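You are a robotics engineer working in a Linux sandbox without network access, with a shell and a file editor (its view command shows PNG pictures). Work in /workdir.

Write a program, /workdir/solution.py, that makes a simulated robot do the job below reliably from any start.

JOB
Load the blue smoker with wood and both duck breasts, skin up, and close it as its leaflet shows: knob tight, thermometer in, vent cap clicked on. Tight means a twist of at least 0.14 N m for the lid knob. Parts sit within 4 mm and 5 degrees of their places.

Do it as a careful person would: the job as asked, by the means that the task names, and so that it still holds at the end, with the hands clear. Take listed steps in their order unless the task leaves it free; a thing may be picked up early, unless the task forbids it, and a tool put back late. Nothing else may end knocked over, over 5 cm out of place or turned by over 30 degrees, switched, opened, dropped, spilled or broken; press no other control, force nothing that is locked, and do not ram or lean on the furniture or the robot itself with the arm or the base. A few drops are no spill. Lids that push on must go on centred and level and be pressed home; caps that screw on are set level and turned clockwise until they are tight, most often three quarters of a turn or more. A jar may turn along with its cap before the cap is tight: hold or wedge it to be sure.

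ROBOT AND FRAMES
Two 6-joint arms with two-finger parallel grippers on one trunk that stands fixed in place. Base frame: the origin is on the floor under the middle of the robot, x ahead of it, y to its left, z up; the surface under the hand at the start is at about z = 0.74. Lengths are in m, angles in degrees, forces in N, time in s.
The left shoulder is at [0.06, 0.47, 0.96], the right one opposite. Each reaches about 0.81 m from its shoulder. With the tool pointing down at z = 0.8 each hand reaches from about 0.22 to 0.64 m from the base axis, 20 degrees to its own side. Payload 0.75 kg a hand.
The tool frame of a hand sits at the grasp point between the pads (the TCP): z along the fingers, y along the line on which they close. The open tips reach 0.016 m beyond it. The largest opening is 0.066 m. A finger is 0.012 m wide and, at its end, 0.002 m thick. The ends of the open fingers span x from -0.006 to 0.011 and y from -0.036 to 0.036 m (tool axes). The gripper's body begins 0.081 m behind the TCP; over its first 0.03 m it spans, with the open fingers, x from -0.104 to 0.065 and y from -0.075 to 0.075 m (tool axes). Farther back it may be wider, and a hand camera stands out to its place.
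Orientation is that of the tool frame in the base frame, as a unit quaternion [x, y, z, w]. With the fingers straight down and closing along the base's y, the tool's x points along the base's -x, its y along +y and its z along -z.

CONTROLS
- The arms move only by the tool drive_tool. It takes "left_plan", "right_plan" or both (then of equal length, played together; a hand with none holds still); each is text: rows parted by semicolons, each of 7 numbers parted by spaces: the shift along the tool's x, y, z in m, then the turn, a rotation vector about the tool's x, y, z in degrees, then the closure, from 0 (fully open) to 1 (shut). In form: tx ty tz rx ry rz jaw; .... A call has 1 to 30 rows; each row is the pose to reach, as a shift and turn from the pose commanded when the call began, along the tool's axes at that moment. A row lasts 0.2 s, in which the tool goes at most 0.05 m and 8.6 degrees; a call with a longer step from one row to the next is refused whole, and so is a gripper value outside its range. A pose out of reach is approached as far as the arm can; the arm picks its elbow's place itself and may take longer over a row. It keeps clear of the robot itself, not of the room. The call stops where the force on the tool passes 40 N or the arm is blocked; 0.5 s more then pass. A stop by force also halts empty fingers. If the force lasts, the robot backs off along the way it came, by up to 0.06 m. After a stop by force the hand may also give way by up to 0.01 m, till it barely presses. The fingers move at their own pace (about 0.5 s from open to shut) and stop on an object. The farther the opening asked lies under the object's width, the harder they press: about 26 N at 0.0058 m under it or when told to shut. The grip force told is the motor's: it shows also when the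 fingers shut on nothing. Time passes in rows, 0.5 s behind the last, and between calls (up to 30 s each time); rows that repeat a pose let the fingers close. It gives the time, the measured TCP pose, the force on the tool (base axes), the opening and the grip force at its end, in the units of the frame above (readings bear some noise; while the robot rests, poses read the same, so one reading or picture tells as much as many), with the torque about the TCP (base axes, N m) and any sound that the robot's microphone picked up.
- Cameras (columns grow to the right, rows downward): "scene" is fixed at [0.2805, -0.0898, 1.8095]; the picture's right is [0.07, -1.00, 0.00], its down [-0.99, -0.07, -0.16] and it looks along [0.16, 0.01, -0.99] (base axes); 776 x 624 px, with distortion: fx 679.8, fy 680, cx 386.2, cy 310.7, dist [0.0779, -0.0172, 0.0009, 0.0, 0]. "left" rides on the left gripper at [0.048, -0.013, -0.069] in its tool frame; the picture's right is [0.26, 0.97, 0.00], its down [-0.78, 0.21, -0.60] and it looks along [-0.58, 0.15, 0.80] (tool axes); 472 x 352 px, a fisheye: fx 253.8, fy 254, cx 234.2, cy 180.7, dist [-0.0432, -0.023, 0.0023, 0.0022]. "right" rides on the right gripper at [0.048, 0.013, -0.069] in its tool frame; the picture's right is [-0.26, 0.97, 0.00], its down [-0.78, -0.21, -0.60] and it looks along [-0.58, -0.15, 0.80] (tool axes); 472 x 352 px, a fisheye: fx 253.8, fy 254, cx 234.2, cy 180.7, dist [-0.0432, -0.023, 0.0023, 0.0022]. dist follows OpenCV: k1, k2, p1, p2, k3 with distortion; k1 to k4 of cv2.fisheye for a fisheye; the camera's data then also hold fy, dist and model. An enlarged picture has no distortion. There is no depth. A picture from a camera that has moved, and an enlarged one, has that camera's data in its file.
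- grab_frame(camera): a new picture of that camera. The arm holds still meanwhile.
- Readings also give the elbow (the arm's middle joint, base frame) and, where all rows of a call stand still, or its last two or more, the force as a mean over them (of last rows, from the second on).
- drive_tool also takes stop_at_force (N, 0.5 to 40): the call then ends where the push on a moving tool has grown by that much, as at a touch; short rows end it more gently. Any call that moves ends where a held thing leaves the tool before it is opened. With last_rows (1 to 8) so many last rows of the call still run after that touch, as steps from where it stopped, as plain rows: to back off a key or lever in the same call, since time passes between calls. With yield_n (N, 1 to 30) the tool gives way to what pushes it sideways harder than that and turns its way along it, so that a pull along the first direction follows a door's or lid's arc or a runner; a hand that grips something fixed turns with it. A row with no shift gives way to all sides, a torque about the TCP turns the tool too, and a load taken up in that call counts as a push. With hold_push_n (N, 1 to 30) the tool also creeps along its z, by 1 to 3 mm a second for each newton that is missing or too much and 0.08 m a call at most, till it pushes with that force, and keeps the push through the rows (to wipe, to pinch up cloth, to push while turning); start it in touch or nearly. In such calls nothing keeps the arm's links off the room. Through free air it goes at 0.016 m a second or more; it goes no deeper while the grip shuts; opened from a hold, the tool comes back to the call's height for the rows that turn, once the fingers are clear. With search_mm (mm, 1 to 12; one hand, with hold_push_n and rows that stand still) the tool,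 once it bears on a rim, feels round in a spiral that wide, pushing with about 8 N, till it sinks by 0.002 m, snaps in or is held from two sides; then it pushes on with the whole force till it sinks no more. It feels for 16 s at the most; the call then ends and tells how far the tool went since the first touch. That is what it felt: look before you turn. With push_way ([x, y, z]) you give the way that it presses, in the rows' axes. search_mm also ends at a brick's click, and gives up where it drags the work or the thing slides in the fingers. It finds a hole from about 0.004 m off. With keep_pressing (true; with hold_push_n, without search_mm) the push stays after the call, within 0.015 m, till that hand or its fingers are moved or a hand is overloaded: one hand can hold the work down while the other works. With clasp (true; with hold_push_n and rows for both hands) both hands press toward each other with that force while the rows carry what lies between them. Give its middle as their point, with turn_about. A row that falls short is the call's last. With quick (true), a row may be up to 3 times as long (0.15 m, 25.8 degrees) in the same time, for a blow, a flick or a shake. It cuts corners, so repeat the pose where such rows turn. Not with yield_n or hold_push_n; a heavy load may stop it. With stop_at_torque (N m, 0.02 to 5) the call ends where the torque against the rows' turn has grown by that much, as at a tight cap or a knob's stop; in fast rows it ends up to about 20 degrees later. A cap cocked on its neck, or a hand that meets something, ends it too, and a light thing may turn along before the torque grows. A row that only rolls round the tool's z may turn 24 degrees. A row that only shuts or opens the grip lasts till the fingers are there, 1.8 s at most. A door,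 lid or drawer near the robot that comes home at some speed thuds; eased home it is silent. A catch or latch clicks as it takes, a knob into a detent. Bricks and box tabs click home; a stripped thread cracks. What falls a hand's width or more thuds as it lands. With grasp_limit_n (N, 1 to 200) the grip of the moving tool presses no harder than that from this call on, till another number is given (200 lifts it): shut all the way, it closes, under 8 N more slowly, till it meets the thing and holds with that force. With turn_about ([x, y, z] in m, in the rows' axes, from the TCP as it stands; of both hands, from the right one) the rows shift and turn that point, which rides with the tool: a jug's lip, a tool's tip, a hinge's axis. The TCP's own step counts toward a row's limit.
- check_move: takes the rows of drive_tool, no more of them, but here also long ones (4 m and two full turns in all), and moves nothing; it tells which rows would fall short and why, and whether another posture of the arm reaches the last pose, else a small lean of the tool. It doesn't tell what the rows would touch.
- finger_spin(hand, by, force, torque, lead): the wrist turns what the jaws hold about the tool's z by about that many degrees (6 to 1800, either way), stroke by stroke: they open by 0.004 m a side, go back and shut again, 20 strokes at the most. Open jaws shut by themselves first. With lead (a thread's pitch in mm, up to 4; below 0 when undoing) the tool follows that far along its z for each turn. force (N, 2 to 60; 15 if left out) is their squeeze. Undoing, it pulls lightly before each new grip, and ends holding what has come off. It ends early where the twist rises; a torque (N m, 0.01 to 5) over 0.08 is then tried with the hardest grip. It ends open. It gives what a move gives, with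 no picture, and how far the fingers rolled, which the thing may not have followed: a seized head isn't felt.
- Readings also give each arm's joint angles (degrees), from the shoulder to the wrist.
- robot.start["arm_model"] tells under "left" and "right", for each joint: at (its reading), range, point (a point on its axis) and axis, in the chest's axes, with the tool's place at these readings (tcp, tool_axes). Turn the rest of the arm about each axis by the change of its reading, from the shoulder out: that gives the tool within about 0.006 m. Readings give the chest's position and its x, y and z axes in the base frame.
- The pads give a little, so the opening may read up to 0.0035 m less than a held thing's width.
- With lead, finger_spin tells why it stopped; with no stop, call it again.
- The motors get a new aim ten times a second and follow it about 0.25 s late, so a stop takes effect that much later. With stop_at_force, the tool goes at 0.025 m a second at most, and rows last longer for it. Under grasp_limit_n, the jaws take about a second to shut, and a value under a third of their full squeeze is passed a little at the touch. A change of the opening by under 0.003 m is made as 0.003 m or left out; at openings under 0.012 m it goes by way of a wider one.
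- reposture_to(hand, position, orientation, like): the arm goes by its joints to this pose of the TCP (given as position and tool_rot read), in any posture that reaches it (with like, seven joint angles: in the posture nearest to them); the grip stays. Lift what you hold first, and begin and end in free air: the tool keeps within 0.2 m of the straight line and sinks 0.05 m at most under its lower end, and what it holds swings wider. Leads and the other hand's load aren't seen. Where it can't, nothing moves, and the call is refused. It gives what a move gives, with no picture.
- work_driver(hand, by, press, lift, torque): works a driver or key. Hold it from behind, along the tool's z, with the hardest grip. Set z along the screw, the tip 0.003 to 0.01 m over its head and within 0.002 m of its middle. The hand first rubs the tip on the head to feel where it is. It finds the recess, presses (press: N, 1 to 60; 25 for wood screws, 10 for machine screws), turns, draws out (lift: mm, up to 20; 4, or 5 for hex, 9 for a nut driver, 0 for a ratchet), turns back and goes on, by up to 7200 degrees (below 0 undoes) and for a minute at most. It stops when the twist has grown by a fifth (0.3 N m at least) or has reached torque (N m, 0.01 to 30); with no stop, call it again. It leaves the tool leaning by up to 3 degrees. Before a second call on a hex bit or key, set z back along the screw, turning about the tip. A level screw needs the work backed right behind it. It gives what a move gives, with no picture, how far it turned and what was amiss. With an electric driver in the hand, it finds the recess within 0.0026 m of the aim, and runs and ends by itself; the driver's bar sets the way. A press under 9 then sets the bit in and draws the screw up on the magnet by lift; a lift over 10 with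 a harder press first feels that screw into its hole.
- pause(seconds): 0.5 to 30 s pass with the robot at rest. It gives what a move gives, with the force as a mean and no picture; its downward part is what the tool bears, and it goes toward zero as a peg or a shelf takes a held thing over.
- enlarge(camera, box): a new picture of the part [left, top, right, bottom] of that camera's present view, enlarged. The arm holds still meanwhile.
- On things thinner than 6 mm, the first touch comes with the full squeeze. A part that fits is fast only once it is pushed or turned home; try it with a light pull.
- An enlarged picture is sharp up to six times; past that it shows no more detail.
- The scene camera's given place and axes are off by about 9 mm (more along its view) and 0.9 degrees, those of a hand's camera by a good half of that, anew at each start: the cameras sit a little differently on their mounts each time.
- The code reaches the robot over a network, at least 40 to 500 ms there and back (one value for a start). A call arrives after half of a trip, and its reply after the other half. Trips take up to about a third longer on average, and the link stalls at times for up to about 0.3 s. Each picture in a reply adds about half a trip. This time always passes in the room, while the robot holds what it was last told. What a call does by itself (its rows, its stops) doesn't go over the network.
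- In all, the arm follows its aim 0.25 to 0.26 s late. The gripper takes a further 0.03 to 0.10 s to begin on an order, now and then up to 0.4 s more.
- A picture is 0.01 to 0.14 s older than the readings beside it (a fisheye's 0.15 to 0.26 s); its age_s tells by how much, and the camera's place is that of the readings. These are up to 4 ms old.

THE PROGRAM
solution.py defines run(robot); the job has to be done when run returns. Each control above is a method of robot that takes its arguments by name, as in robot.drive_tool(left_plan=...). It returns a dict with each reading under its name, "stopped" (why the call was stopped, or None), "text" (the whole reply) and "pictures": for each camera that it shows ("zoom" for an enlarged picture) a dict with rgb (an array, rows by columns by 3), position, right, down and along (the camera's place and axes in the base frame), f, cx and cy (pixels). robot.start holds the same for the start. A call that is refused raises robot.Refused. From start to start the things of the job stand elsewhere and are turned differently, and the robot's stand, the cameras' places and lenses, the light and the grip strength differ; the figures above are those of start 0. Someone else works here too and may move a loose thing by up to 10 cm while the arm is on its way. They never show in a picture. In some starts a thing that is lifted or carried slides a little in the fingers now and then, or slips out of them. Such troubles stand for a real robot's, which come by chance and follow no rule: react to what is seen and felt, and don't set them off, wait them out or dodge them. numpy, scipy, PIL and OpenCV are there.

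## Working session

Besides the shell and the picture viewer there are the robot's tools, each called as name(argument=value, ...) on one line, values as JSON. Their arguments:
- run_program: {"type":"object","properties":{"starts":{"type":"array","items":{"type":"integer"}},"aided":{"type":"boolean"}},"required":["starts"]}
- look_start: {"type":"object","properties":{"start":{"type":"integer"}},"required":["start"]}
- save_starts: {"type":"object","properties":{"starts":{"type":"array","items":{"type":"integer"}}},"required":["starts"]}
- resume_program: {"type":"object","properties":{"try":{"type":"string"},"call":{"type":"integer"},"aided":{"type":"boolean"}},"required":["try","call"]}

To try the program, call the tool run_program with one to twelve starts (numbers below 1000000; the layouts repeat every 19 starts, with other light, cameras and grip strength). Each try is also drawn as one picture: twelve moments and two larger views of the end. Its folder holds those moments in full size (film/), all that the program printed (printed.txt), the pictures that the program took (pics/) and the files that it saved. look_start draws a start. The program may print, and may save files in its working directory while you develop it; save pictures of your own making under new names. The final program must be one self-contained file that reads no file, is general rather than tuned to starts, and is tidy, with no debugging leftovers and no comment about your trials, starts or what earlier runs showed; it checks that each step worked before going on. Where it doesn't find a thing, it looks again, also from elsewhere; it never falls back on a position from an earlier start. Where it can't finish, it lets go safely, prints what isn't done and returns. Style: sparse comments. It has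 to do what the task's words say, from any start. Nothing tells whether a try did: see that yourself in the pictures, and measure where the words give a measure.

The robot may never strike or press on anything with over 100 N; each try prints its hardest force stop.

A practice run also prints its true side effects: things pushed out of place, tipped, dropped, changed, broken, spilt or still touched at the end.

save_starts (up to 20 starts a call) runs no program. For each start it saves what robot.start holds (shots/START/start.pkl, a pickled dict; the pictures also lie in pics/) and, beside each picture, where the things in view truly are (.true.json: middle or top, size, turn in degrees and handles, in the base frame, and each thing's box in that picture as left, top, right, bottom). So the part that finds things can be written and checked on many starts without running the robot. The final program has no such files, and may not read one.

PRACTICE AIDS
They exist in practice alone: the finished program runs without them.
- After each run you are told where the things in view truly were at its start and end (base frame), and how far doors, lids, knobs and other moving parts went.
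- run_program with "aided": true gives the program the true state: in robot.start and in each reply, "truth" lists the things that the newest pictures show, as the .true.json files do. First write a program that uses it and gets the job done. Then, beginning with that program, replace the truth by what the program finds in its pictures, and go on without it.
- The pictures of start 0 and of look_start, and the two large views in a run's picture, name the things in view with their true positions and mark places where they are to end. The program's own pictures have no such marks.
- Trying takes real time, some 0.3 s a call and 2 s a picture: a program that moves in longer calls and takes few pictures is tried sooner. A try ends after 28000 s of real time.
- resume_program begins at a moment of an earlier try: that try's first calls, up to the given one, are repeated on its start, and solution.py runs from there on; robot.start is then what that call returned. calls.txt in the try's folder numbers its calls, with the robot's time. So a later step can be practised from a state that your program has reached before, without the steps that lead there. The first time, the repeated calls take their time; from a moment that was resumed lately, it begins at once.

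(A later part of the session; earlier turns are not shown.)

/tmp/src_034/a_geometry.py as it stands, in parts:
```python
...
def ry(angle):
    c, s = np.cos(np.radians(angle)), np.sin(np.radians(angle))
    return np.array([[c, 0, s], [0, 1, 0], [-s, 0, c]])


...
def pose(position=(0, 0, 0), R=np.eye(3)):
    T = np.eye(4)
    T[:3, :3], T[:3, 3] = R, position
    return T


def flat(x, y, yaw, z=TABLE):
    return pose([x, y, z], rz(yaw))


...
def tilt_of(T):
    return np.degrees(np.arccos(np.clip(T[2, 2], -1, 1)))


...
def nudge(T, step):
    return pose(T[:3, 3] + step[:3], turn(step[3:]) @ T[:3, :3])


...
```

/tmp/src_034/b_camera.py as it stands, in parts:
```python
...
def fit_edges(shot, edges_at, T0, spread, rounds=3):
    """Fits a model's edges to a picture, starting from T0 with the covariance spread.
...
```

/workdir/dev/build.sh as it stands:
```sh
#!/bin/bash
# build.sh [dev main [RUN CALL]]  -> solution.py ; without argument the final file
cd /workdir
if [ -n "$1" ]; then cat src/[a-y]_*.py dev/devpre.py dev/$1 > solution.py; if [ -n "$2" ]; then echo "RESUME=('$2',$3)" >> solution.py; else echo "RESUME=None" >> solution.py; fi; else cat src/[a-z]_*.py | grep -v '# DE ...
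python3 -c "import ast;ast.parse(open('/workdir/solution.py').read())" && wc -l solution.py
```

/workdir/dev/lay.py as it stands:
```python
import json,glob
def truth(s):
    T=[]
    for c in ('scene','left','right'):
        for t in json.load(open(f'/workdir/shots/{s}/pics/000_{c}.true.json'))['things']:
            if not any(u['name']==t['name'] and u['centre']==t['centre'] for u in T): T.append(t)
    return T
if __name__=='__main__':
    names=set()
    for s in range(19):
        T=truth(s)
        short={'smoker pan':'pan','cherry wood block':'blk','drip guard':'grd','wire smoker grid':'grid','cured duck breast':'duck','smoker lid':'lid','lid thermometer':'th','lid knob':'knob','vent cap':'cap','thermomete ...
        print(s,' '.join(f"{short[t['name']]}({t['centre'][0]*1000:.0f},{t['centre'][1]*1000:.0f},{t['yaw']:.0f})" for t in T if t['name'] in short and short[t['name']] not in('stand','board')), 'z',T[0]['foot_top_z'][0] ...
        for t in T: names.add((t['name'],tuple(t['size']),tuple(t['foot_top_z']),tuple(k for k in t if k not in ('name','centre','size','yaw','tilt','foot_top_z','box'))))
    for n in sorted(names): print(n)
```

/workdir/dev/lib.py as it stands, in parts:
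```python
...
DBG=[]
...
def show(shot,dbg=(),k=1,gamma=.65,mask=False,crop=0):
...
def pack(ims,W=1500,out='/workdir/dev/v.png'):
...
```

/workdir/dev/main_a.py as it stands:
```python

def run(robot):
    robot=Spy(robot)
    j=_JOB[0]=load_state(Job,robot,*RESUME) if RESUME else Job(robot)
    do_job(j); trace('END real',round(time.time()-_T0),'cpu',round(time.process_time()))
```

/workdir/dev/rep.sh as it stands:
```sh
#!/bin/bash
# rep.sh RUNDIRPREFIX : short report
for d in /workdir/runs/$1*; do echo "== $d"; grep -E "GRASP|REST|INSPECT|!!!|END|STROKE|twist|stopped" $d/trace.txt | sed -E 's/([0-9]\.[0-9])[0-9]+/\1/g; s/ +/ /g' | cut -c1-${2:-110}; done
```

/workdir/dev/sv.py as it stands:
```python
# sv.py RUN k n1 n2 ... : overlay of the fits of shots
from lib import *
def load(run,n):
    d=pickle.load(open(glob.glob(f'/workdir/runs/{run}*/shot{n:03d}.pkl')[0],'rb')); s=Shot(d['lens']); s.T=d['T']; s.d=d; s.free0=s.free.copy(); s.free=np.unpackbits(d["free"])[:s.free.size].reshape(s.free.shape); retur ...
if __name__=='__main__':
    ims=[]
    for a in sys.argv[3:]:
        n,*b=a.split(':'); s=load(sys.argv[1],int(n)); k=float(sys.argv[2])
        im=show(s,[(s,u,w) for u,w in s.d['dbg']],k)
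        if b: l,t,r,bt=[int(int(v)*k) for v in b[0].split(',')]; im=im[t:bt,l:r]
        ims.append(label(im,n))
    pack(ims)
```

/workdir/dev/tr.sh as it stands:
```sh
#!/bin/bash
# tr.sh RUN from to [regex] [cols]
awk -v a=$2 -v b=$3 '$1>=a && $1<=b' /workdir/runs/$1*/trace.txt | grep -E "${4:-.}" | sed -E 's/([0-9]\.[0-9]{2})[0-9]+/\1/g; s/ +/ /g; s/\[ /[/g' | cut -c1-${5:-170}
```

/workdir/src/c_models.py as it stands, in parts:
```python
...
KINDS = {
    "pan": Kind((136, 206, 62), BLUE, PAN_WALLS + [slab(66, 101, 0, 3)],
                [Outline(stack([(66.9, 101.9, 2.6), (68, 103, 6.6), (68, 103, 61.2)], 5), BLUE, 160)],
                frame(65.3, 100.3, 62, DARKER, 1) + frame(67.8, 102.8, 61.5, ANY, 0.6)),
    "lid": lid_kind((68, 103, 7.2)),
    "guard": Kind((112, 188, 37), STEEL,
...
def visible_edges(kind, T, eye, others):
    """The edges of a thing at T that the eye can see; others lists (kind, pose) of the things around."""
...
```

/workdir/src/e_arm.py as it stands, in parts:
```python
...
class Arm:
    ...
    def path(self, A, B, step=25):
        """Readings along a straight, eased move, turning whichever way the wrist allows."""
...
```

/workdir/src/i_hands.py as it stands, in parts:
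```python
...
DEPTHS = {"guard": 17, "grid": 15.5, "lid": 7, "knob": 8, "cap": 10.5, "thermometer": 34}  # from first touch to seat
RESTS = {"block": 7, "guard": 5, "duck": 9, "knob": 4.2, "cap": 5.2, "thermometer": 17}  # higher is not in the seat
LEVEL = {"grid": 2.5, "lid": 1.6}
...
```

```bash
cd /workdir/dev; sed -i 's/"duck": 9, "knob": 4.2/"duck": 7, "knob": 4.2/' ../src/i_hands.py; grep -E "AUDIT guard.*true 2[0-9]" ../runs/034*/trace.txt | cut -c1-200 | head -5; grep -E -B3 -A12 "FIND guard area" ../runs/034_start32/trace.txt | cut -c1-160 | head -40
```

```text
../runs/034_start32/trace.txt:429   AUDIT guard vs pan err [ 2.  -5.5  9.5] yaw 0.1 tilt est 3.3 true 23 true rel [-6.  -2.  24.5] yaw 0.0
../runs/034_start32/trace.txt:430   AUDIT guard vs pan err [ 2.2 -5.6  9.4] yaw 0.2 tilt est 3.3 true 23 true rel [-6.  -2.  24.5] yaw 0.0
../runs/034_start32/trace.txt:434   AUDIT guard vs pan err [ 1.3 -5.4  8.8] yaw -0.0 tilt est 2.2 true 23 true rel [-7.   0.  24.5] yaw 0.0
../runs/034_start32/trace.txt:435   AUDIT guard vs pan err [-1.3 -3.4  8.6] yaw -0.9 tilt est 2.2 true 23 true rel [-7.   0.  24.5] yaw 0.0
../runs/034_start32/trace.txt:439   AUDIT guard vs pan err [ 0.5 -4.9  9.4] yaw -0.4 tilt est 2.1 true 23 true rel [-7.   1.  24.5] yaw 0.0
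446   miss [-0.9 -0.8  0.3  0.1  0.2  0.1] q [-0.  -0.3  0.5  0.2 -0.2 -0.2] way [0 1 1 0 0 1]
447 jump right [  50. -200. 1030.] q [ 92.4 -16.2 113.2   0.6  80.6   4.1] miss [-0.1  0.4 -0.3  0.1  0.3 -0.2] 
448 SURVEY #139
448 FIND guard area [(0.78, array([300.,   2.]), 0), (0.27, array([354.,  42.]), 0), (0.26, array([288.,  74.]), 0), (0.24, array([344., 126.]), 0)]
449 zoom #140
449   fit guard ok 0.51 84 [-2.9 -1.6  0.1 -0.4 -3.3  1.6] sd [7.7 7.7 4.6 7.  7.  3.3]
449    as 0 [300.    2.  760.3] None False 0.47 -> [297.1   0.4 760.2] 3
449   fit guard ok 0.65 95 [-4.5  2.  -2.8 -0.  -2.3  1.8] sd [7.7 7.7 4.6 7.  7.  3.3]
449    as 0 [306.1   3.6 740. ] None False 0.61 -> [301.4   5.5 737.8] 2
449   fit guard BAD 0.36 62 [ 3.3 -0.9 -0.8  5.1 -0.6  2.1] sd [7.7 7.7 4.6 7.  7.  3.3]
449    as 14 [301.6   2.4 778.8] None False -0.04 -> [301.6   2.4 778.8] 14
450 zoom #141
450   fit guard BAD 0.12 15 [ 1.1 -2.9 -0.2  4.4  2.8 -0.8] sd [7.7 7.7 4.6 7.  7.  3.3]
450    as 0 [359.9  43.9 743.2] None False -0.04 -> [359.9  43.9 743.2] 0
450   fit guard BAD 0.12 13 [-1.3 -2.7 -0.5  5.2  2.7 -2.3] sd [7.7 7.7 4.6 7.  7.  3.3]
450    as 0 [361.   44.2 740. ] None False -0.04 -> [361.   44.2 740. ] 0
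--
452    as 0 [350.8 129.5 740. ] None False -0.04 -> [350.8 129.5 740. ] 0
452   fit guard ok 0.43 70 [-15.4  12.7  -3.5   2.8 -14.7  -9.3] sd [7.7 7.7 4.6 7.  7.  3.3]
452    as 11 [347.7 127.9 791.3] None False 0.39 -> [332.1 140.5 788.4] 16
452 FIND guard area [(0.77, array([306.,   4.]), 0), (0.28, array([362.,  42.]), 0), (0.27, array([246., -30.]), 0), (0.25, array([252.,  52.]), 0)]
453 zoom #144
453   fit guard ok 0.49 80 [-2.7 -2.2 -0.1 -0.9 -3.5  1.6] sd [7.7 7.7 4.6 7.  7.  3.3]
453    as 0 [299.9   2.4 760.3] None False 0.45 -> [297.2   0.2 760.2] 4
453   fit guard ok 0.61 91 [-4.2  0.2 -1.1 -3.  -2.9  1.7] sd [7.7 7.7 4.6 7.  7.  3.3]
453    as 0 [306.   4. 740.] None False 0.57 -> [301.7   4.2 739.1] 4
453   fit guard ok 0.56 100 [ 3.4 -6.7 -0.2 -5.6  2.4 -0.6] sd [7.7 7.7 4.6 7.  7.  3.3]
453    as 14 [301.4   2.8 778.8] None False 0.52 -> [304.8  -3.9 778.6] 13
454 zoom #145
454   fit guard BAD 0.11 14 [ 0.3 -2.4 -0.2  1.4  1.8  1. ] sd [7.7 7.7 4.6 7.  7.  3.3]
454    as 0 [360.9  41.7 743.2] None False -0.04 -> [360.9  41.7 743.2] 0
454   fit guard BAD 0.14 18 [-0.4 -1.8  0.1  1.4 -0.5 -0.1] sd [7.7 7.7 4.6 7.  7.  3.3]
454    as 0 [362.  42. 740.] None False -0.04 -> [362.  42. 740.] 0
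```

```bash
cd /workdir/dev; cat > /tmp/t.py <<'EOF'
import sys; sys.path.insert(0,'/workdir/dev')
from lib import *
from sv import load
s=load('034_start32',140); st=s.d['state']; pan=st['pan'][1]; eye=s.T[:3,3]; g=KINDS['guard']
o=[(KINDS['pan'],pan)]
U=pan@flat(0,0,0,3.3); ims=[]
for V in [U]+[U@pose([11*k,0,21.6],ry(-23*k)) for k in(-1,1)]:
    step,_,share,count=fit_edges(s,lambda T:visible_edges(g,T,eye,o),V,np.diag([7.7,7.7,4.6,7,7,3.3])**2,4)
    W=inv(pan)@nudge(V,step); print(round(share,2),count,W[:3,3],tilt_of(W)); ims.append(show(s,DBG,.6)); DBG.clear()
pack(ims)
EOF
python3 /tmp/t.py
```

```text
0.6 91 [-1.73  5.85  1.27] 4.204331980745212
0.93 153 [-10.75   5.86  27.08] 23.099726114340505
0.51 78 [ 5.75  5.86 25.  ] 16.405151402579424
```

View /workdir/dev/v.png

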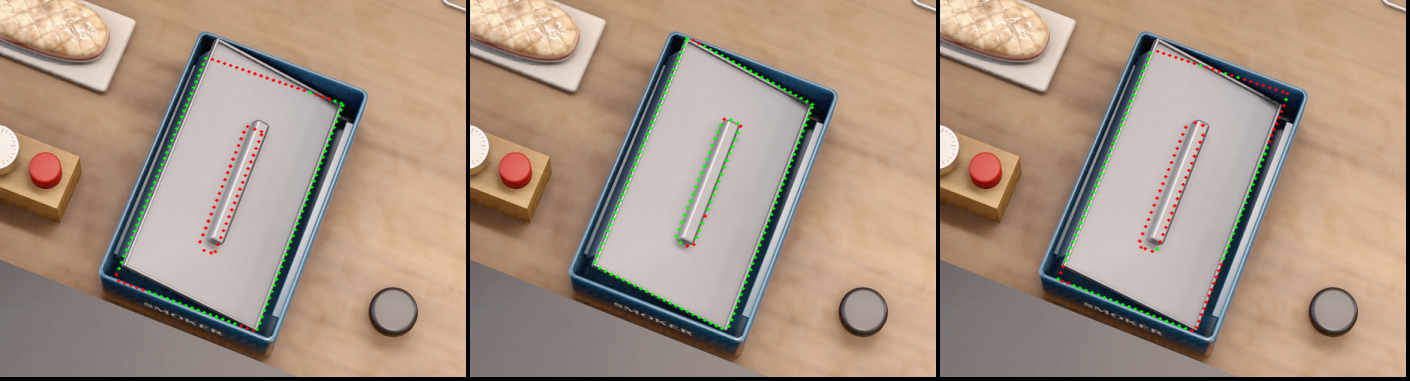

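```bash
cd /workdir/dev; ./build.sh main_a.py; python3 dry.py 0 2>&1 | tail -3 | cut -c1-200
```

```text
2225 solution.py
0 7s stand>r(0,0,8)(305,-275,-90)c0 block 1>r(-93,0,8)(305,10,-79)c0 guard>r(-90,20,10)(335,-500,0)c1 drag pan r(90,35,8)(582,-124) drag pan r(0,6,7)(322,-124) drag pan r(0,0,7)(298,-124) bl:r(0,8)66/
```

run_program(starts=[38,30,32,34,35], aided=true)

```text
start 38: the program ran to its end; ended at 1328 s after 824 calls; force stops 0; side effects: none; picture: runs/035_start38/film.png
truly, at the start (base frame, m): smoker pan middle [0.594, -0.033, 0.771], turned -82.0 degrees; cherry wood block middle [0.305, -0.028, 0.748], turned -79.0 degrees; cherry wood block middle [0.445, -0.31, 0.748], turned 103.0 degrees; cherry wood block middle [0.44, -0.25, 0.748], turned 71.0 degrees; drip guard middle [0.597, -0.188, 0.758], turned -90.0 degrees; wire smoker grid middle [0.6, -0.352, 0.755], turned -81.0 degrees; cured duck breast middle [0.428, 0.173, 0.761], turned -94.0 degrees; cured duck breast middle [0.424, 0.029, 0.761], turned -90.0 degrees; smoker lid middle [0.596, 0.158, 0.766], turned -86.0 degrees; lid thermometer middle [0.384, -0.121, 0.772], turned -70.0 degrees; lid knob middle [0.378, -0.308, 0.754], turned 99.0 degrees; vent cap middle [0.397, -0.159, 0.788], turned 110.0 degrees; smoked duck chunk middle [0.449, -0.474, 0.762], turned 99.0 degrees; thermometer stand middle [0.39, -0.138, 0.76], turned -70.0 degrees; smoked duck chunk middle [0.523, -0.474, 0.762], turned 90.0 degrees; narrow meat board middle [0.426, 0.101, 0.744], turned -92.0 degrees
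truly, at the end (base frame, m): smoker pan middle [0.295, -0.127, 0.771], turned -90.0 degrees; smoker lid middle [0.295, -0.127, 0.821], turned -90.0 degrees; lid thermometer middle [0.378, -0.127, 0.835], turned -90.0 degrees; lid knob middle [0.295, -0.127, 0.849], turned 138.0 degrees; vent cap middle [0.225, -0.127, 0.844], turned 91.0 degrees
The smoker is loaded and closed.

start 30: the program ran to its end; ended at 1326 s after 798 calls; force stops 0; side effects: none; picture: runs/035_start30/film.png
truly, at the start (base frame, m): smoker pan middle [0.596, 0.06, 0.771], turned -92.0 degrees; cherry wood block middle [0.312, 0.049, 0.748], turned -174.0 degrees; cherry wood block middle [0.28, 0.001, 0.748], turned -4.0 degrees; cherry wood block middle [0.35, -0.242, 0.748], turned 172.0 degrees; drip guard middle [0.576, -0.1, 0.758], turned -99.0 degrees; wire smoker grid middle [0.549, -0.265, 0.755], turned -90.0 degrees; cured duck breast middle [0.419, 0.246, 0.761], turned -95.0 degrees; cured duck breast middle [0.411, 0.102, 0.761], turned -91.0 degrees; smoker lid middle [0.595, 0.245, 0.766], turned -77.0 degrees; lid thermometer middle [0.427, -0.014, 0.772], turned -92.0 degrees; lid knob middle [0.296, -0.327, 0.754], turned 76.0 degrees; vent cap middle [0.426, -0.054, 0.788], turned 88.0 degrees; thermometer stand middle [0.427, -0.032, 0.76], turned -92.0 degrees; narrow meat board middle [0.415, 0.174, 0.744], turned -93.0 degrees; smoked duck chunk middle [0.449, -0.374, 0.762], turned 99.0 degrees; smoked duck chunk middle [0.523, -0.374, 0.762], turned 90.0 degrees
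truly, at the end (base frame, m): smoker pan middle [0.298, -0.056, 0.771], turned -89.0 degrees; smoker lid middle [0.299, -0.055, 0.821], turned -89.0 degrees; lid thermometer middle [0.382, -0.054, 0.835], turned -89.0 degrees; lid knob middle [0.299, -0.055, 0.849], turned 110.0 degrees; vent cap middle [0.229, -0.056, 0.844], turned 137.0 degrees
The smoker is loaded and closed.

start 32: the program ran to its end; ended at 356 s after 262 calls; force stops 0; side effects: none; picture: runs/035_start32/film.png
truly, at the start (base frame, m): smoker pan middle [0.604, 0.157, 0.771], turned -88.0 degrees; cherry wood block middle [0.426, -0.151, 0.748], turned 155.0 degrees; cherry wood block middle [0.356, -0.145, 0.748], turned -119.0 degrees; cherry wood block middle [0.29, -0.219, 0.748], turned 53.0 degrees; drip guard middle [0.589, 0.012, 0.758], turned -91.0 degrees; wire smoker grid middle [0.618, -0.152, 0.755], turned -90.0 degrees; cured duck breast middle [0.383, 0.341, 0.761], turned -92.0 degrees; cured duck breast middle [0.382, 0.197, 0.761], turned -88.0 degrees; smoker lid middle [0.594, 0.328, 0.766], turned -98.0 degrees; lid thermometer middle [0.406, 0.074, 0.772], turned -60.0 degrees; lid knob middle [0.352, -0.046, 0.754], turned -124.0 degrees; vent cap middle [0.426, 0.039, 0.788], turned 120.0 degrees; smoked duck chunk middle [0.449, -0.274, 0.762], turned 99.0 degrees; thermometer stand middle [0.415, 0.058, 0.76], turned -60.0 degrees; smoked duck chunk middle [0.523, -0.274, 0.762], turned 90.0 degrees; smoked duck chunk middle [0.486, -0.326, 0.762], turned -81.0 degrees
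truly, at the end (base frame, m): smoker pan middle [0.302, 0.002, 0.771], turned -90.0 degrees; cherry wood block middle [0.426, -0.151, 0.748], turned 155.0 degrees; cherry wood block middle [0.356, -0.145, 0.748], turned -119.0 degrees; cherry wood block middle [0.225, -0.235, 0.748], turned 41.0 degrees; drip guard middle [0.315, -0.393, 0.758], turned -180.0 degrees; wire smoker grid middle [0.618, -0.152, 0.755], turned -90.0 degrees; cured duck breast middle [0.383, 0.341, 0.761], turned -92.0 degrees; cured duck breast middle [0.382, 0.197, 0.761], turned -88.0 degrees; smoker lid middle [0.594, 0.328, 0.766], turned -98.0 degrees; lid thermometer middle [0.265, 0.175, 0.772], turned -90.0 degrees; lid knob middle [0.266, -0.14, 0.754], turned -124.0 degrees; vent cap middle [0.266, 0.135, 0.788], turned 90.0 degrees; thermometer stand middle [0.266, 0.157, 0.76], turned -90.0 degrees; narrow meat board middle [0.382, 0.269, 0.744], turned -90.0 degrees
Setback: the left hand bears on something.
Setback: the block is not where it was.
Setback: no hand can bring the block.
Setback: no hand can bring the block.
Setback: no hand can bring the block.
Setback: no hand can bring the block.
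Setback: no hand can bring the block.
Not done: put in the block, put in the block, put in the block, put in the guard, put in the grid, put in the duck, put in the duck, put in the lid, put in the knob, put in the cap, put in the thermometer, tighten the knob, click the cap on, put the stand back.

start 34: the program ran to its end; ended at 1273 s after 907 calls; force stops 0; side effects: none; picture: runs/035_start34/film.png
truly, at the start (base frame, m): smoker pan middle [0.599, 0.066, 0.771], turned -82.0 degrees; cherry wood block middle [0.312, -0.303, 0.748], turned 30.0 degrees; cherry wood block middle [0.396, -0.091, 0.748], turned -89.0 degrees; cherry wood block middle [0.353, -0.224, 0.748], turned 93.0 degrees; drip guard middle [0.615, -0.094, 0.758], turned -89.0 degrees; wire smoker grid middle [0.607, -0.253, 0.755], turned -90.0 degrees; cured duck breast middle [0.376, 0.236, 0.761], turned -83.0 degrees; cured duck breast middle [0.398, 0.094, 0.761], turned -79.0 degrees; smoker lid middle [0.597, 0.255, 0.766], turned -89.0 degrees; lid thermometer middle [0.466, -0.065, 0.772], turned -107.0 degrees; lid knob middle [0.368, -0.162, 0.754], turned -32.0 degrees; vent cap middle [0.455, -0.104, 0.788], turned 73.0 degrees; narrow meat board middle [0.387, 0.165, 0.744], turned -81.0 degrees; thermometer stand middle [0.461, -0.082, 0.76], turned -107.0 degrees; smoked duck chunk middle [0.449, -0.374, 0.762], turned 99.0 degrees
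truly, at the end (base frame, m): smoker pan middle [0.297, -0.061, 0.771], turned -90.0 degrees; smoker lid middle [0.297, -0.061, 0.821], turned -90.0 degrees; lid thermometer middle [0.38, -0.061, 0.835], turned -91.0 degrees; lid knob middle [0.297, -0.061, 0.849], turned -120.0 degrees; vent cap middle [0.227, -0.06, 0.844], turned 136.0 degrees; narrow meat board middle [0.387, 0.165, 0.744], turned -81.0 degrees
Setback: the block is not where it was.
The block is 2.9 mm and 1.7 degrees off its place.
The smoker is loaded and closed.

start 35: the program ran to its end; ended at 177 s after 97 calls; force stops 0; side effects: none; picture: runs/035_start35/film.png
truly, at the start (base frame, m): smoker pan middle [0.606, 0.178, 0.771], turned -85.0 degrees; cherry wood block middle [0.413, -0.064, 0.748], turned 129.0 degrees; cherry wood block middle [0.328, -0.035, 0.748], turned 4.0 degrees; cherry wood block middle [0.327, -0.093, 0.748], turned 99.0 degrees; drip guard middle [0.6, 0.013, 0.758], turned -90.0 degrees; wire smoker grid middle [0.57, -0.133, 0.755], turned -92.0 degrees; cured duck breast middle [0.369, 0.344, 0.761], turned -85.0 degrees; cured duck breast middle [0.387, 0.201, 0.761], turned -81.0 degrees; smoker lid middle [0.597, 0.347, 0.766], turned -92.0 degrees; lid thermometer middle [0.418, 0.04, 0.772], turned -98.0 degrees; lid knob middle [0.289, 0.028, 0.754], turned 68.0 degrees; vent cap middle [0.413, 0.0, 0.788], turned 82.0 degrees; thermometer stand middle [0.416, 0.022, 0.76], turned -98.0 degrees; smoked duck chunk middle [0.449, -0.274, 0.762], turned 99.0 degrees; smoked duck chunk middle [0.523, -0.274, 0.762], turned 90.0 degrees; narrow meat board middle [0.378, 0.273, 0.744], turned -83.0 degrees
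truly, at the end (base frame, m): smoker pan middle [0.606, 0.178, 0.771], turned -85.0 degrees; cherry wood block middle [0.413, -0.064, 0.748], turned 129.0 degrees; cherry wood block middle [0.328, -0.035, 0.748], turned 4.0 degrees; cherry wood block middle [0.327, -0.093, 0.748], turned 99.0 degrees; drip guard middle [0.6, 0.013, 0.758], turned -90.0 degrees; wire smoker grid middle [0.57, -0.133, 0.755], turned -92.0 degrees; cured duck breast middle [0.369, 0.344, 0.761], turned -85.0 degrees; cured duck breast middle [0.387, 0.201, 0.761], turned -81.0 degrees; smoker lid middle [0.597, 0.347, 0.766], turned -92.0 degrees; lid thermometer middle [0.418, 0.04, 0.772], turned -98.0 degrees; lid knob middle [0.289, 0.028, 0.754], turned 68.0 degrees; vent cap middle [0.413, 0.0, 0.788], turned 82.0 degrees; narrow meat board middle [0.378, 0.273, 0.744], turned -83.0 degrees
Setback: there is no room for the grid.
Setback: there is no room for the grid.
Setback: there is no room for the grid.
Setback: there is no room for the grid.
Setback: there is no room for the grid.
Setback: there is no room for the grid.
Not done: put in the block, put in the block, put in the block, put in the guard, put in the grid, put in the duck, put in the duck, put in the lid, put in the knob, put in the cap, put in the thermometer, tighten the knob, click the cap on.
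```

```bash
cd /workdir/dev; ./rep.sh 035_start32 120; ./rep.sh 035_start35 120; grep -E "AUDIT" ../runs/035_start35/trace.txt | cut -c1-120 | head -30
```

```text
== /workdir/runs/035_start32
19 GRASP stand left (0, 0, 8) [407.2 70.4 740. ]
52 GRASP knob right (0, 0, 8) [348.2 -46.1 740.1]
80 GRASP guard left (91, 45, 10) [584.7 9.4 740.1]
90 !!! the left hand bears on something
94 GRASP guard left (91, 45, 10) [585.5 11. 740.2]
118 GRASP guard right (-91, 20, 10) [463.3 9.7 739.8]
148 GRASP pan left (90, 40, 8) [599.1 153.3 739.9]
173 GRASP pan left (-1, 25, 7) [575. -0.8 740. ]
198 GRASP pan left (0, 20, 7) [337.6 3.7 739.8]
217 GRASP block 1 right (87, 5, 8) [ 281.8 -221.9 740. ]
224 !!! the block is not where it was
250 !!! no hand can bring the block
253 !!! no hand can bring the block
256 !!! no hand can bring the block
259 !!! no hand can bring the block
262 !!! no hand can bring the block
262 END real 395 cpu 58
== /workdir/runs/035_start35
56 !!! there is no room for the grid
63 !!! there is no room for the grid
72 !!! there is no room for the grid
80 !!! there is no room for the grid
88 !!! there is no room for the grid
97 !!! there is no room for the grid
97 END real 244 cpu 90
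4   AUDIT lid vs world err [-27.5  -7.    0. ] yaw -0.4 tilt est 0.0 true 0 
5   AUDIT pan vs world err [-28.7  -4.7   0. ] yaw 0.1 tilt est 0.0 true 0 
7   AUDIT guard vs world err [-33.1  -6.    0.5] yaw -0.7 tilt est 0.0 true 0 
8   AUDIT grid vs world err [-32.3  -7.6  -0. ] yaw -0.0 tilt est 0.0 true 0 
13   AUDIT duck 1 vs world err [-27.4  -3.6  -8. ] yaw -0.3 tilt est 0.0 true 0 
15   AUDIT duck 2 vs world err [-27.9  -5.8  -8. ] yaw -0.0 tilt est 0.0 true 0 
16   AUDIT knob vs world err [-32.1  -5.9   0. ] yaw -66.8 tilt est 0.0 true 0 
17   AUDIT block 1 vs world err [-32.3  -6.9   0.4] yaw -0.3 tilt est 0.0 true 0 
19   AUDIT block 2 vs world err [-32.5  -7.    0.4] yaw -0.5 tilt est 0.0 true 0 
20   AUDIT block 3 vs world err [-32.5  -6.6   0.4] yaw -0.7 tilt est 0.0 true 0 
```

```bash
cd /workdir/dev; ./tr.sh 035_start35 0 58 "FIND|as |SURVEY|!!!|jump" 150 | head -90
```

```text
1 jump left [50. 200. 1030.] q [-92.1 -16.4 113.1 0. 83.3 -2.1] miss [0.2 0.4 -0.1 0.1 -0. 0.2] 
2 jump right [50. -200. 1030.] q [92.1 -16.4 113.1 0. 83.3 2.1] miss [-0.2 0.2 -0. 0. -0.1 -0.3] 
3 SURVEY #1
3 FIND lid None [(0.69, array([580., 346.]), 0), (0.33, array([554., 172.]), 0), (0.21, array([640., 262.]), 0), (0.2, array([656., 176.]), 0)]
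4 as 0 [580. 346. 740.] None True 0.76 -> [569.5 340. 740. ] 0
4 FIND pan None [(0.67, array([580., 172.]), 0), (0.25, array([650., 128.]), 0), (0.21, array([428., 172.]), 0), (0.17, array([214., 378.]), 0)]
5 as 0 [580. 172. 740.] None True 0.82 -> [577.3 173.3 740. ] 0
5 FIND stand None [(0.37, array([388., 18.]), 0)]
6 as 0 [388. 18. 740.] None True 0.85 -> [385.8 17.7 740. ] 0
6 FIND guard None [(0.76, array([572., 8.]), 0), (0.37, array([528., -92.]), 0), (0.31, array([324., 222.]), 0), (0.3, array([314., 312.]), 0)]
7 as 0 [572. 8. 740.] None True 0.76 -> [566.9 7. 740. ] 0
7 FIND grid None [(0.67, array([536., -138.]), 0), (0.47, array([454., -130.]), 0), (0.34, array([368., 192.]), 0), (0.33, array([254., 396.]), 0)]
8 as 0 [536. -138. 740.] None True 0.77 -> [537.7 -140.6 740. ] 0
8 FIND board None [(0.74, array([350., 268.]), 0), (0.45, array([336., 392.]), 0), (0.39, array([368., 142.]), 0), (0.23, array([662., -496.]), 0)]
9 as 0 [350. 268. 740.] None True 0.53 -> [348.1 267. 740. ] 0
10 as 0 [336. 392. 740.] None True 0.0 -> [336. 392. 740.] 0
11 as 0 [368. 142. 740.] None True 0.0 -> [368. 142. 740.] 0
12 as 0 [662. -496. 740.] None True 0.0 -> [662. -496. 740.] 0
12 FIND duck 1 None [(0.68, array([346., 342.]), 0), (0.65, array([362., 196.]), 0), (0.45, array([494., -334.]), 0), (0.43, array([632., -522.]), 0)]
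13 as 0 [346. 342. 740.] None True 0.82 -> [341.6 340.4 740. ] 0
13 FIND duck 2 None [(0.65, array([362., 196.]), 0), (0.45, array([348., 228.]), 0), (0.45, array([494., -334.]), 0), (0.43, array([632., -522.]), 0)]
14 as 0 [362. 196. 740.] None True 0.79 -> [359.1 195.2 740. ] 0
15 as 0 [348. 228. 740.] None True 0.0 -> [348. 228. 740.] 0
15 FIND knob None [(0.74, array([258., 24.]), 0), (0.19, array([404., -500.]), 0), (0.19, array([424., -452.]), 0), (0.19, array([314., 388.]), 0)]
16 as 0 [258. 24. 740.] None True 0.9 -> [256.9 22.1 740. ] 0
16 FIND block 1 None [(0.64, array([382., -70.]), 0), (0.62, array([298., -42.]), 0), (0.57, array([296., -98.]), 0), (0.24, array([296., -62.]), 0)]
17 as 0 [382. -70. 739.9] None True 0.78 -> [380.7 -70.9 739.9] 0
17 FIND block 2 None [(0.62, array([298., -42.]), 0), (0.57, array([296., -98.]), 0), (0.24, array([296., -62.]), 0), (0.19, array([378., 118.]), 0)]
18 as 0 [298. -42. 739.9] None True 0.87 -> [295.5 -42. 739.9] 0
19 as 0 [296. -62. 739.9] None True 0.0 -> [296. -62. 739.9] 0
19 FIND block 3 None [(0.57, array([296., -98.]), 0), (0.19, array([374., 116.]), 0), (0.19, array([344., 132.]), 0), (0.19, array([410., 144.]), 0)]
20 as 0 [296. -98. 739.9] None True 0.85 -> [294.5 -99.6 739.9] 0
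21 jump right [300. 0. 980.] q [60.3 41.3 42.7 7.1 99.9 61.3] miss [-0.1 0.1 -0.2 0.2 0.2 -0.1] 
23 FIND board None [(0.45, array([362., 270.]), 0), (0.27, array([348., 394.]), 0), (0.26, array([384., 144.]), 0), (0.22, array([718., -78.]), 0)]
23 as 0 [362. 270. 740.] None True 0.0 -> [363.1 271.2 740. ] 0
23 as 0 [348. 394. 740.] None True 0.0 -> [347. 394.5 740. ] 0
23 as 0 [384. 144. 740.] None True 0.0 -> [379.1 148.9 740. ] 0
23 as 0 [718. -78. 740.] None True 0.0 -> [718. -78. 740.] 0
24 jump right [50. -200. 1030.] q [90.1 -15.9 112.5 1.8 83.5 -0.1] miss [-0.1 0.4 -0.2 -0. 0.1 -0.2] 
25 jump right [300. -200. 980.] q [43.2 6.3 98. 7.6 81.5 41.8] miss [0.1 -0. -0. -0.1 -0. -0.1] 
27 FIND board None [(0.24, array([384., 136.]), 0), (0.22, array([718., -320.]), 0), (0.22, array([712., -382.]), 0), (0.21, array([710., -424.]), 0)]
27 as 0 [384. 136. 740.] None True 0.0 -> [384. 136. 740.] 0
27 as 0 [718. -320. 740.] None True 0.0 -> [718. -320. 740.] 0
27 as 0 [712. -382. 740.] None True 0.0 -> [712. -382. 740.] 0
27 as 0 [710. -424. 740.] None True 0.0 -> [710. -424. 740.] 0
28 jump right [50. -200. 1030.] q [90.5 -15.4 112.2 1.8 83.6 0.7] miss [-0.2 0.3 0.1 0. -0.1 -0.1] 
29 jump left [300. 200. 980.] q [-45.2 5.8 98.6 -5.7 81.3 -44.1] miss [-0. -0.3 0.2 0. -0.4 0.2] 
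31 FIND board None [(0.55, array([370., 268.]), 0), (0.34, array([384., 136.]), 0), (0.25, array([354., 392.]), 0), (0.23, array([372., 218.]), 0)]
31 as 0 [370. 268. 740.] None True 0.0 -> [367.2 266.3 739.9] 0
31 as 0 [384. 136. 740.] None True 0.0 -> [384.2 145. 740. ] 0
31 as 0 [354. 392. 740.] None True 0.0 -> [351.4 389. 740. ] 0
31 as 0 [372. 218. 740.] None True 0.0 -> [373.8 218.4 740. ] 0
32 jump left [50. 200. 1030.] q [-91.5 -15.6 112.1 1.9 81.9 -2.4] miss [-0. 0.2 0.1 0.2 -0. -0.2] 
33 jump right [470. -200. 980.] q [30.4 34. 56. 6.1 97.2 30.6] miss [-0.1 -0. -0. 0.1 0. -0.1] 
35 FIND board None [(0.23, array([508., -452.]), 0), (0.22, array([446., -502.]), 0), (0.21, array([514., -410.]), 0), (0.2, array([488., -502.]), 0)]
35 as 0 [508. -452. 740.] None True 0.0 -> [508. -452. 740.] 0
35 as 0 [446. -502. 740.] None True 0.0 -> [446. -502. 740.] 0
35 as 0 [514. -410. 740.] None True 0.0 -> [514. -410. 740.] 0
35 as 0 [488. -502. 740.] None True 0.0 -> [488. -502. 740.] 0
36 jump right [50. -200. 1030.] q [90.9 -15.8 112.7 2.2 83.7 1.3] miss [-0.1 0.3 -0.1 -0.1 0.1 0. ] 
37 jump left [470. 200. 980.] q [-31.3 34.2 55.6 -2.3 95.4 -32.2] miss [0. 0.1 -0.2 0. 0.2 -0.1] 
39 FIND board None [(0.54, array([372., 270.]), 0), (0.3, array([368., 310.]), 0), (0.29, array([358., 398.]), 0), (0.25, array([388., 136.]), 0)]
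39 as 0 [372. 270. 740.] None True 0.0 -> [372. 268. 740.] 0
39 as 0 [368. 310. 740.] None True 0.0 -> [367. 307.9 740. ] 0
39 as 0 [358. 398. 740.] None True 0.0 -> [355.4 395.1 740. ] 0
39 as 0 [388. 136. 740.] None True 0.0 -> [388.1 146.6 740. ] 0
40 jump left [50. 200. 1030.] q [-92.3 -15.8 112.5 1.8 81.3 -3.1] miss [-0.1 0.4 -0.1 0.2 0. -0.1] 
41 jump left [300. 380. 980.] q [-18.7 -11.4 118.5 -0.8 78.7 -19. ] miss [0. -0.3 0.1 -0.1 -0.2 0. ] 
43 FIND board None [(0.38, array([370., 270.]), 0), (0.33, array([352., 398.]), 0), (0.23, array([302., 490.]), 0), (0.23, array([300., 548.]), 0)]
43 as 0 [370. 270. 740.] None True 0.0 -> [371.7 270. 740. ] 0
43 as 0 [352. 398. 740.] None True 0.0 -> [354.6 391.9 740. ] 0
43 as 0 [302. 490. 740.] None True 0.0 -> [302. 490. 740.] 0
43 as 0 [300. 548. 740.] None True 0.0 -> [300. 548. 740.] 0
44 jump left [50. 200. 1030.] q [-92.5 -15.7 112.4 2.2 81.5 -3.1] miss [0.2 0.3 -0.1 0.1 0.1 0.3] 
45 jump left [470. 380. 980.] q [-12. 19.1 80.3 0.6 86.6 -12.5] miss [0.1 -0. -0.2 -0.1 0.2 0.1] 
47 FIND board None [(0.32, array([370., 272.]), 0), (0.25, array([462., 492.]), 0), (0.24, array([356., 398.]), 0), (0.22, array([502., 492.]), 0)]
47 as 0 [370. 272. 740.] None True 0.0 -> [369.5 271.3 740. ] 0
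47 as 0 [462. 492. 740.] None True 0.0 -> [462. 492. 740.] 0
47 as 0 [356. 398. 740.] None True 0.0 -> [353.7 397. 740. ] 0
47 as 0 [502. 492. 740.] None True 0.0 -> [502. 492. 740.] 0
48 jump left [50. 200. 1030.] q [-92.5 -15.7 112.6 2.3 81.1 -3.6] miss [0.1 0.3 0.1 0.2 -0.1 0.3] 
49 jump right [300. -400. 980.] q [13.5 -12.6 119.9 4.1 81.1 13. ] miss [0.1 -0.2 0. 0. -0.1 0.3] 
51 FIND board None [(0.21, array([534., -444.]), 0), (0.18, array([506., -536.]), 0), (0.18, array([566., -542.]), 0), (0.18, array([718., -376.]), 0)
51 as 0 [534. -444. 740.] None True 0.0 -> [534. -444. 740.] 0
51 as 0 [506. -536. 740.] None True 0.0 -> [506. -536. 740.] 0
51 as 0 [566. -542. 740.] None True 0.0 -> [566. -542. 740.] 0
51 as 0 [718. -376. 740.] None True 0.0 -> [718. -376. 740.] 0
52 jump right [50. -200. 1030.] q [90.9 -15.9 112.8 2.2 83.8 1. ] miss [-0.2 0.2 -0. 0. 0. -0.2] 
53 jump right [470. -400. 980.] q [7.9 18. 81.6 3.5 88.9 7.9] miss [0. -0.2 0.2 0.1 0. 0.1] 
55 FIND board None [(0.2, array([616., -320.]), 0), (0.2, array([706., -400.]), 0), (0.2, array([718., -456.]), 0), (0.19, array([490., -322.]), 0)]
```

```bash
cd /workdir/dev; ./tr.sh 035_start32 84 93 "." 210 | head -40; echo; ./tr.sh 035_start32 213 252 "FIND|as |SURVEY|!!!|fit block|AUDIT" 150 | head -70
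```

```text
84 play left 8 dev [-0. 0.4 0.1 -0.4 0.1 0.1] F [1. -1.9 4.4] w 32.0 {} 
84 miss [-0.3 0.4 -1.5 -0.3 0.3 0.1] q [0.1 -0. 0.2 -0.3 -0.3 -0.2] way [0 0 0 0 1 1]
85 look left #36 at [531.7 12.2 838.9] q [-53. 54.1 57. 47.3 46.4 -81.7]
85 fit pan ok 0.61 106 [-0.4 -0.3 0.6 0.2 -0.1 0. ] sd [1.1 0.9 1. 0.2 0.3 0.3]
85 fit grid ok 0.79 157 [0.1 -0.2 0.2 0. -0. 0. ] sd [1.1 0.7 0.9 0.2 0.2 0.3]
85 fit guard ok 0.56 70 [0.4 -0.1 -0.6 0. -0. 0.2] sd [0.8 0.6 0.5 0.2 0.2 0.5]
85 fit guard ok 0.64 81 [2. -0.1 -1. 0.2 -0.1 0.1] sd [4.6 4.6 2.1 0.5 0.5 4.1]
86 play left 5 dev [0.2 0.5 0.7 -0.4 0.1 0.2] F [-12.7 15.8 5.2] w 32.0 {} 
86 miss [0.1 -0. -1.7 -0.2 0.2 0.1] q [0.1 0.2 -0.1 -0.2 -0.1 -0.1] way [1 0 1 0 1 1]
87 look left #37 at [533.7 11.2 805.6] q [-53.1 58.3 55.8 49.9 44.8 -84.9]
87 fit grid ok 0.75 155 [0.9 -0.8 0.9 -0.1 -0.1 0.1] sd [2.3 1.8 1.3 0.4 0.3 0.5]
87 fit guard ok 0.65 73 [1. 0.3 -0.2 -0. 0. -0. ] sd [0.9 0.8 0.6 0.2 0.2 0.5]
87 fit guard ok 0.7 79 [-3.7 0.1 -0.5 0.3 0.2 -0.2] sd [4.6 4.6 2.1 0.5 0.5 4.1]
88 play left 6 dev [-0.2 0.5 0.4 -0.1 0.1 -0.2] F [-5.6 3.6 4.9] w 32.0 {} 
88 miss [-1.1 1.1 -2.4 0. 0.2 0.1] q [-0. 0. 0.4 0.2 -0.1 -0.4] way [0 0 0 0 1 1]
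89 play left 3 dev [-0.1 2.5 1.2 -0.1 -0.2 -0.2] F [3.5 -5.3 -6.8] w 32.0 {} 
89 miss [-0.3 -0.3 4.7 -0.5 -0.1 -0.1] q [0. -0.8 0.7 0.1 -0.4 -0.3] way [0 1 0 0 1 1]
90 play left 4 dev [-0.1 0.2 0.9 -0.2 0.2 -0.3] F [-7.6 8.1 5.4] w 32.0 {} 
90 miss [1.2 -1.1 4.8 -0.5 -0.3 0.3] q [0. -0.3 -0.2 -0. 0.1 -0.3] way [0 0 0 0 1 1]
90 !!! the left hand bears on something
91 play left 12 dev [-0.1 3. 0.8 -0.1 -0.2 -0. ] F [1.3 -2.8 -7.4] w 32.0 {} 
91 miss [-0.4 0.5 -4.4 0.4 0.4 -0.1] q [0. 0.3 0. -0.3 0. 0.3] way [0 1 1 1 0 0]
92 jump left [50. 200. 1030.] q [-91.7 -15.5 112.4 0.5 83.2 -3.5] miss [0.1 0.5 -0.2 0.1 0. -0.1] 
93 SURVEY #38
93 fit lid BAD 0.69 149 [-0.1 0.2 0.6 -0. -0. -0. ] sd [1.2 0.8 2.2 0.2 0.2 0.2]
93 fit pan BAD 0.65 220 [0.7 0.3 -1.3 0. 0. 0. ] sd [1.2 0.5 2.2 0.2 0.2 0.1]
93 fit stand BAD 0.7 80 [1. 0.1 -0.3 0. 0.1 0. ] sd [1.5 1.3 5.2 0.3 0.3 0.5]
93 fit guard BAD 0.7 121 [-1.2 0.7 1.2 -0. -0. 0. ] sd [1.7 0.8 2.4 0.2 0.2 0.4]
93 fit grid BAD 0.83 238 [0.1 -0. -0.3 0. 0. -0. ] sd [1.3 0.3 2.4 0.2 0.1 0.2]
93 fit board BAD 0.98 140 [0.3 0.2 -0.1 0. 0. -0. ] sd [0.7 0.6 1.8 0.2 0.2 0.1]
93 fit duck 1 BAD 0.78 67 [-0.7 0.1 1.6 -0. 0. 0.1] sd [4. 2.6 10.9 0.6 0.6 0.8]
93 fit duck 2 BAD 0.78 67 [-0.4 0.2 0.2 0. -0. -0.1] sd [4. 3.7 10.9 0.6 0.6 0.8]
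93 fit knob BAD 0.97 60 [-0.4 0.3 2.2 -0.1 0.1 0. ] sd [3. 0.7 11.4 0.6 0.6 2. ]
93 fit block 1 BAD 0.7 53 [0.1 0.2 -0.3 -0.2 -0. 0. ] sd [3.5 1.2 12.8 0.6 0.6 1. ]
93 fit block 2 BAD 0.63 49 [0. 0.1 0.1 -0.1 0. -0. ] sd [4.2 0.5 12.8 0.6 0.6 0.8]
93 fit block 3 BAD 0.79 61 [-0.2 0.2 0.5 -0.2 0. 0.1] sd [4.8 0.6 12.7 0.6 0.6 1. ]
93 fit thermometer BAD 0.81 65 [-0.1 -0.3 3.4 -0.2 0.5 -0.1] sd [3.1 2.5 11.3 0.7 0.7 2.1]
93 fit cap BAD 0.53 27 [-0.1 -0.2 1.6 -0. 0.1 -0. ] sd [4.4 3.1 16.5 1. 1. 2.2]

214 fit block 3 ok 0.8 32 [0. -0.2 -0.7 0. -0. -0. ] sd [0.9 2.3 1.7 0.7 0.7 1. ]
214 AUDIT pan vs world err [-6.4 -3.8 0. ] yaw -0.1 tilt est 0.0 true 0 
217 SURVEY #72
217 fit block 1 BAD 0.7 54 [0.2 0.2 -0.5 -0.2 -0. 0. ] sd [3.5 1.2 12.7 0.6 0.6 1. ]
217 fit block 2 BAD 0.65 50 [-0. 0.1 0.2 -0.1 0. -0. ] sd [4.2 0.6 12.7 0.6 0.6 0.8]
217 fit block 3 BAD 0.78 60 [-0.1 0.2 0.4 -0.2 0. 0. ] sd [4.8 0.6 12.7 0.6 0.6 1. ]
220 fit block 1 ok 0.69 56 [0.7 0.1 -0.8 -0. 0.2 0.1] sd [0.7 0.7 2.5 0.7 0.7 1. ]
222 fit block 2 ok 0.9 68 [0.7 0.7 0. 0.1 -0.1 -0.2] sd [1.2 0.9 1.8 0.7 0.7 0.8]
222 fit block 3 ok 0.82 27 [0.2 -0. -0.4 -0.1 -0. -0. ] sd [1.6 0.7 1.6 0.7 0.7 1. ]
222 fit block 1 ok 0.87 67 [0.4 0.3 -0.4 -0.2 0.1 0. ] sd [0.7 0.7 1.5 0.7 0.7 1. ]
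222 fit block 1 ok 0.48 35 [1. -1.6 -0.4 0.4 0.2 0.2] sd [0.7 0.7 1.5 0.7 0.7 1. ]
224 fit block 2 ok 0.88 67 [0.2 0.1 -0.6 0.1 -0.1 -0.1] sd [1.1 0.8 1.3 0.7 0.7 0.8]
224 fit block 1 BAD 0.02 0 [0. -0. 0. 0. 0. 0.] sd [0.7 0.7 1.2 0.7 0.7 1. ]
224 fit block 1 BAD 0.03 0 [-0. 0. 0. 0. 0. 0.] sd [0.7 0.7 1.2 0.7 0.7 1. ]
224 fit block 1 BAD 0.02 0 [4.2 -0.1 0.2 -0. 0. 0.3] sd [4.5 4.5 2.4 0.8 0.8 4.2]
224 fit block 1 BAD 0.03 0 [-1.4 1.9 -0.2 0. 0. -0.5] sd [4.5 4.5 2.4 0.8 0.8 4.2]
224 !!! the block is not where it was
227 SURVEY #76
228 fit block 2 BAD 0.65 50 [0. 0.1 0.1 -0.1 0. -0. ] sd [4.2 0.5 12.7 0.6 0.6 0.8]
228 fit block 3 BAD 0.78 60 [-0.1 0.2 0.5 -0.2 0. 0. ] sd [4.8 0.6 12.7 0.6 0.6 0.9]
228 FIND block 1 area [(0.41, array([251.6, -318. ]), 90), (0.41, array([249.6, -316. ]), 90), (0.37, array([260., -318.]), 0), (0.31, array([247.5, -
229 fit block 1 ok 0.5 45 [1.5 0.5 0.4 -0.8 -14.5 0.2] sd [5. 4.3 13. 7. 7. 9.8]
229 fit block 1 BAD 0.35 30 [-1.8 2.2 -0.6 -2. -1.2 -1.6] sd [5. 4.3 13. 7. 7. 9.8]
229 as 90 [244.6 -313.7 780.5] None False 0.46 -> [246.1 -313.2 780.9] 76
230 fit block 1 ok 0.48 40 [2.1 -0.1 1.1 -5.5 -11.9 -0.9] sd [4.9 4.3 13. 7. 7. 9.8]
230 fit block 1 ok 0.56 48 [2.8 -2. 1. -4.8 -14.4 -0.8] sd [4.9 4.3 13. 7. 7. 9.8]
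230 as 90 [242.6 -311.7 782.5] None False 0.52 -> [245.3 -313.7 783.6] 76
231 fit block 1 BAD 0.33 22 [4.1 -0.1 1. 0.5 4.1 -7.2] sd [5. 4.3 13.1 7. 7. 9.8]
231 fit block 1 BAD 0.35 24 [5.1 0.8 1.2 -2.9 5.9 -8. ] sd [5. 4.3 13.1 7. 7. 9.8]
231 as 0 [253. -313.7 766.4] None False -0.04 -> [253. -313.7 766.4] 0
231 as 0 [260. -318. 739.9] None False -0.04 -> [260. -318. 739.9] 0
231 fit block 1 ok 0.41 30 [5.6 2.7 0.5 -3.8 -8.7 -6.2] sd [5. 4.3 13.1 7. 7. 9.8]
231 fit block 1 ok 0.41 32 [3.2 1. 0.8 -15. 3.4 -9.3] sd [5. 4.3 13.1 7. 7. 9.8]
231 as 8 [255.2 -315. 768.8] None False 0.37 -> [260.7 -312.3 769.9] 9
232 fit block 1 BAD 0.18 9 [-2.9 -4. -0.1 1.8 -3.5 2.5] sd [5. 4.4 13.2 7. 7. 9.8]
232 fit block 1 BAD 0.18 8 [-2.8 -5.8 1. 2.4 1.2 0.5] sd [5. 4.4 13.2 7. 7. 9.8]
232 as 90 [247.5 -339.4 754. ] None False -0.04 -> [247.5 -339.4 754. ] 90
233 fit block 1 BAD 0.38 32 [3.5 0.2 0.5 -1.5 -14.4 9.6] sd [5.1 4.4 13. 7. 7. 9.8]
233 fit block 1 BAD 0.39 33 [3.5 -0.1 0.6 -1.3 -14.4 9.6] sd [5.1 4.4 13. 7. 7. 9.8]
233 as 90 [259.4 -338.7 782.5] None False -0.04 -> [259.4 -338.7 782.5] 90
234 fit block 1 BAD 0.26 18 [0.1 2.2 1.2 -0.5 -0.1 10.1] sd [5. 4.3 12.6 2.1 2.1 9.8]
234 fit block 1 BAD 0.34 24 [0.2 0.3 2.7 -0.3 -0.3 10.1] sd [5. 4.3 12.6 2.1 2.1 9.8]
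234 as 90 [248.3 -311.5 756. ] None True 0.0 -> [248.3 -311.5 756. ] 90
235 fit block 1 BAD 0.38 32 [1.3 0.3 0.3 -0.2 -14.4 -0.3] sd [5. 4.5 13. 7. 7. 9.8]
235 fit block 1 BAD 0.37 31 [1.3 0.3 0.4 -0.3 -14.5 -0.3] sd [5. 4.5 13. 7. 7. 9.8]
235 as 90 [244.6 -352.9 780.5] None False -0.04 -> [244.6 -352.9 780.5] 90
236 fit block 1 BAD 0.09 3 [0.5 -1.6 0.3 0.3 0.1 4.8] sd [5. 4.2 12.6 2.1 2.1 9.8]
236 fit block 1 BAD 0.07 2 [1.9 -3.4 -0.1 0. 0.2 0.9] sd [5. 4.2 12.6 2.1 2.1 9.8]
236 as 90 [259.1 -297.9 756. ] None True 0.0 -> [259.1 -297.9 756. ] 90
237 fit block 1 BAD 0.13 9 [-1.3 -13.2 1.7 11.3 -0.5 4.7] sd [5. 4.2 13.2 7. 7. 9.8]
237 fit block 1 BAD 0.16 11 [0.1 -13.8 2.5 2.7 5.4 2.3] sd [5. 4.2 13.2 7. 7. 9.8]
237 as 90 [257.1 -299.9 754. ] None False -0.04 -> [257.1 -299.9 754. ] 90
237 FIND block 1 area [(0.16, array([272., -504.]), 0), (0.16, array([202., -158.]), 0), (0.16, array([260., -318.]), 0), (0.15, array([198., -108.]),
238 as 0 [272. -504. 739.9] None True 0.0 -> [272. -504. 739.9] 0
239 as 0 [202. -158. 739.9] None True 0.0 -> [202. -158. 739.9] 0
240 fit block 1 BAD 0.34 22 [3.2 -0.5 1.6 -1.1 5.9 -7.6] sd [5. 4.3 13.1 7. 7. 9.8]
240 fit block 1 BAD 0.38 23 [5. 0.6 1.3 -3.5 6. -8.2] sd [5. 4.3 13.1 7. 7. 9.8]
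240 as 0 [253. -313.7 766.4] None False -0.04 -> [253. -313.7 766.4] 0
240 as 0 [260. -318. 739.9] None False -0.04 -> [260. -318. 739.9] 0
240 fit block 1 BAD 0.37 27 [5.5 3.4 0.5 -1.9 -8.5 -5.9] sd [5. 4.3 13.1 7. 7. 9.8]
240 fit block 1 BAD 0.35 25 [3.5 3. 0.4 -9. 2.7 -7.1] sd [5. 4.3 13.1 7. 7. 9.8]
240 as 8 [255.2 -315. 768.8] None False -0.04 -> [255.2 -315. 768.8] 8
241 as 0 [198. -108. 739.9] None True 0.0 -> [198. -108. 739.9] 0
241 FIND block 1 area [(0.41, array([251.6, -318. ]), 90), (0.41, array([249.6, -316. ]), 90), (0.4, array([408.7, 55.8]), 90), (0.4, array([397.5, 63
242 fit block 1 ok 0.56 47 [1.5 -0.5 0.5 -4.8 -14.5 -0.8] sd [5. 4.3 13. 7. 7. 9.8]
242 fit block 1 ok 0.55 40 [1.5 1.5 0.4 -5.1 -14.4 -0.9] sd [5. 4.3 13. 7. 7. 9.8]
242 as 90 [244.6 -313.7 780.5] None False 0.52 -> [246. -314.1 781. ] 76
243 fit block 1 ok 0.56 48 [2.8 -0.1 0.9 -5.3 -14.4 -0.9] sd [4.9 4.3 13. 7. 7. 9.8]
243 fit block 1 BAD 0.34 28 [-0.2 -0.8 -0. 1.3 -0.5 -0.8] sd [4.9 4.3 13. 7. 7. 9.8]
243 as 90 [242.6 -311.7 782.5] None False 0.52 -> [245.4 -311.9 783.4] 76
```

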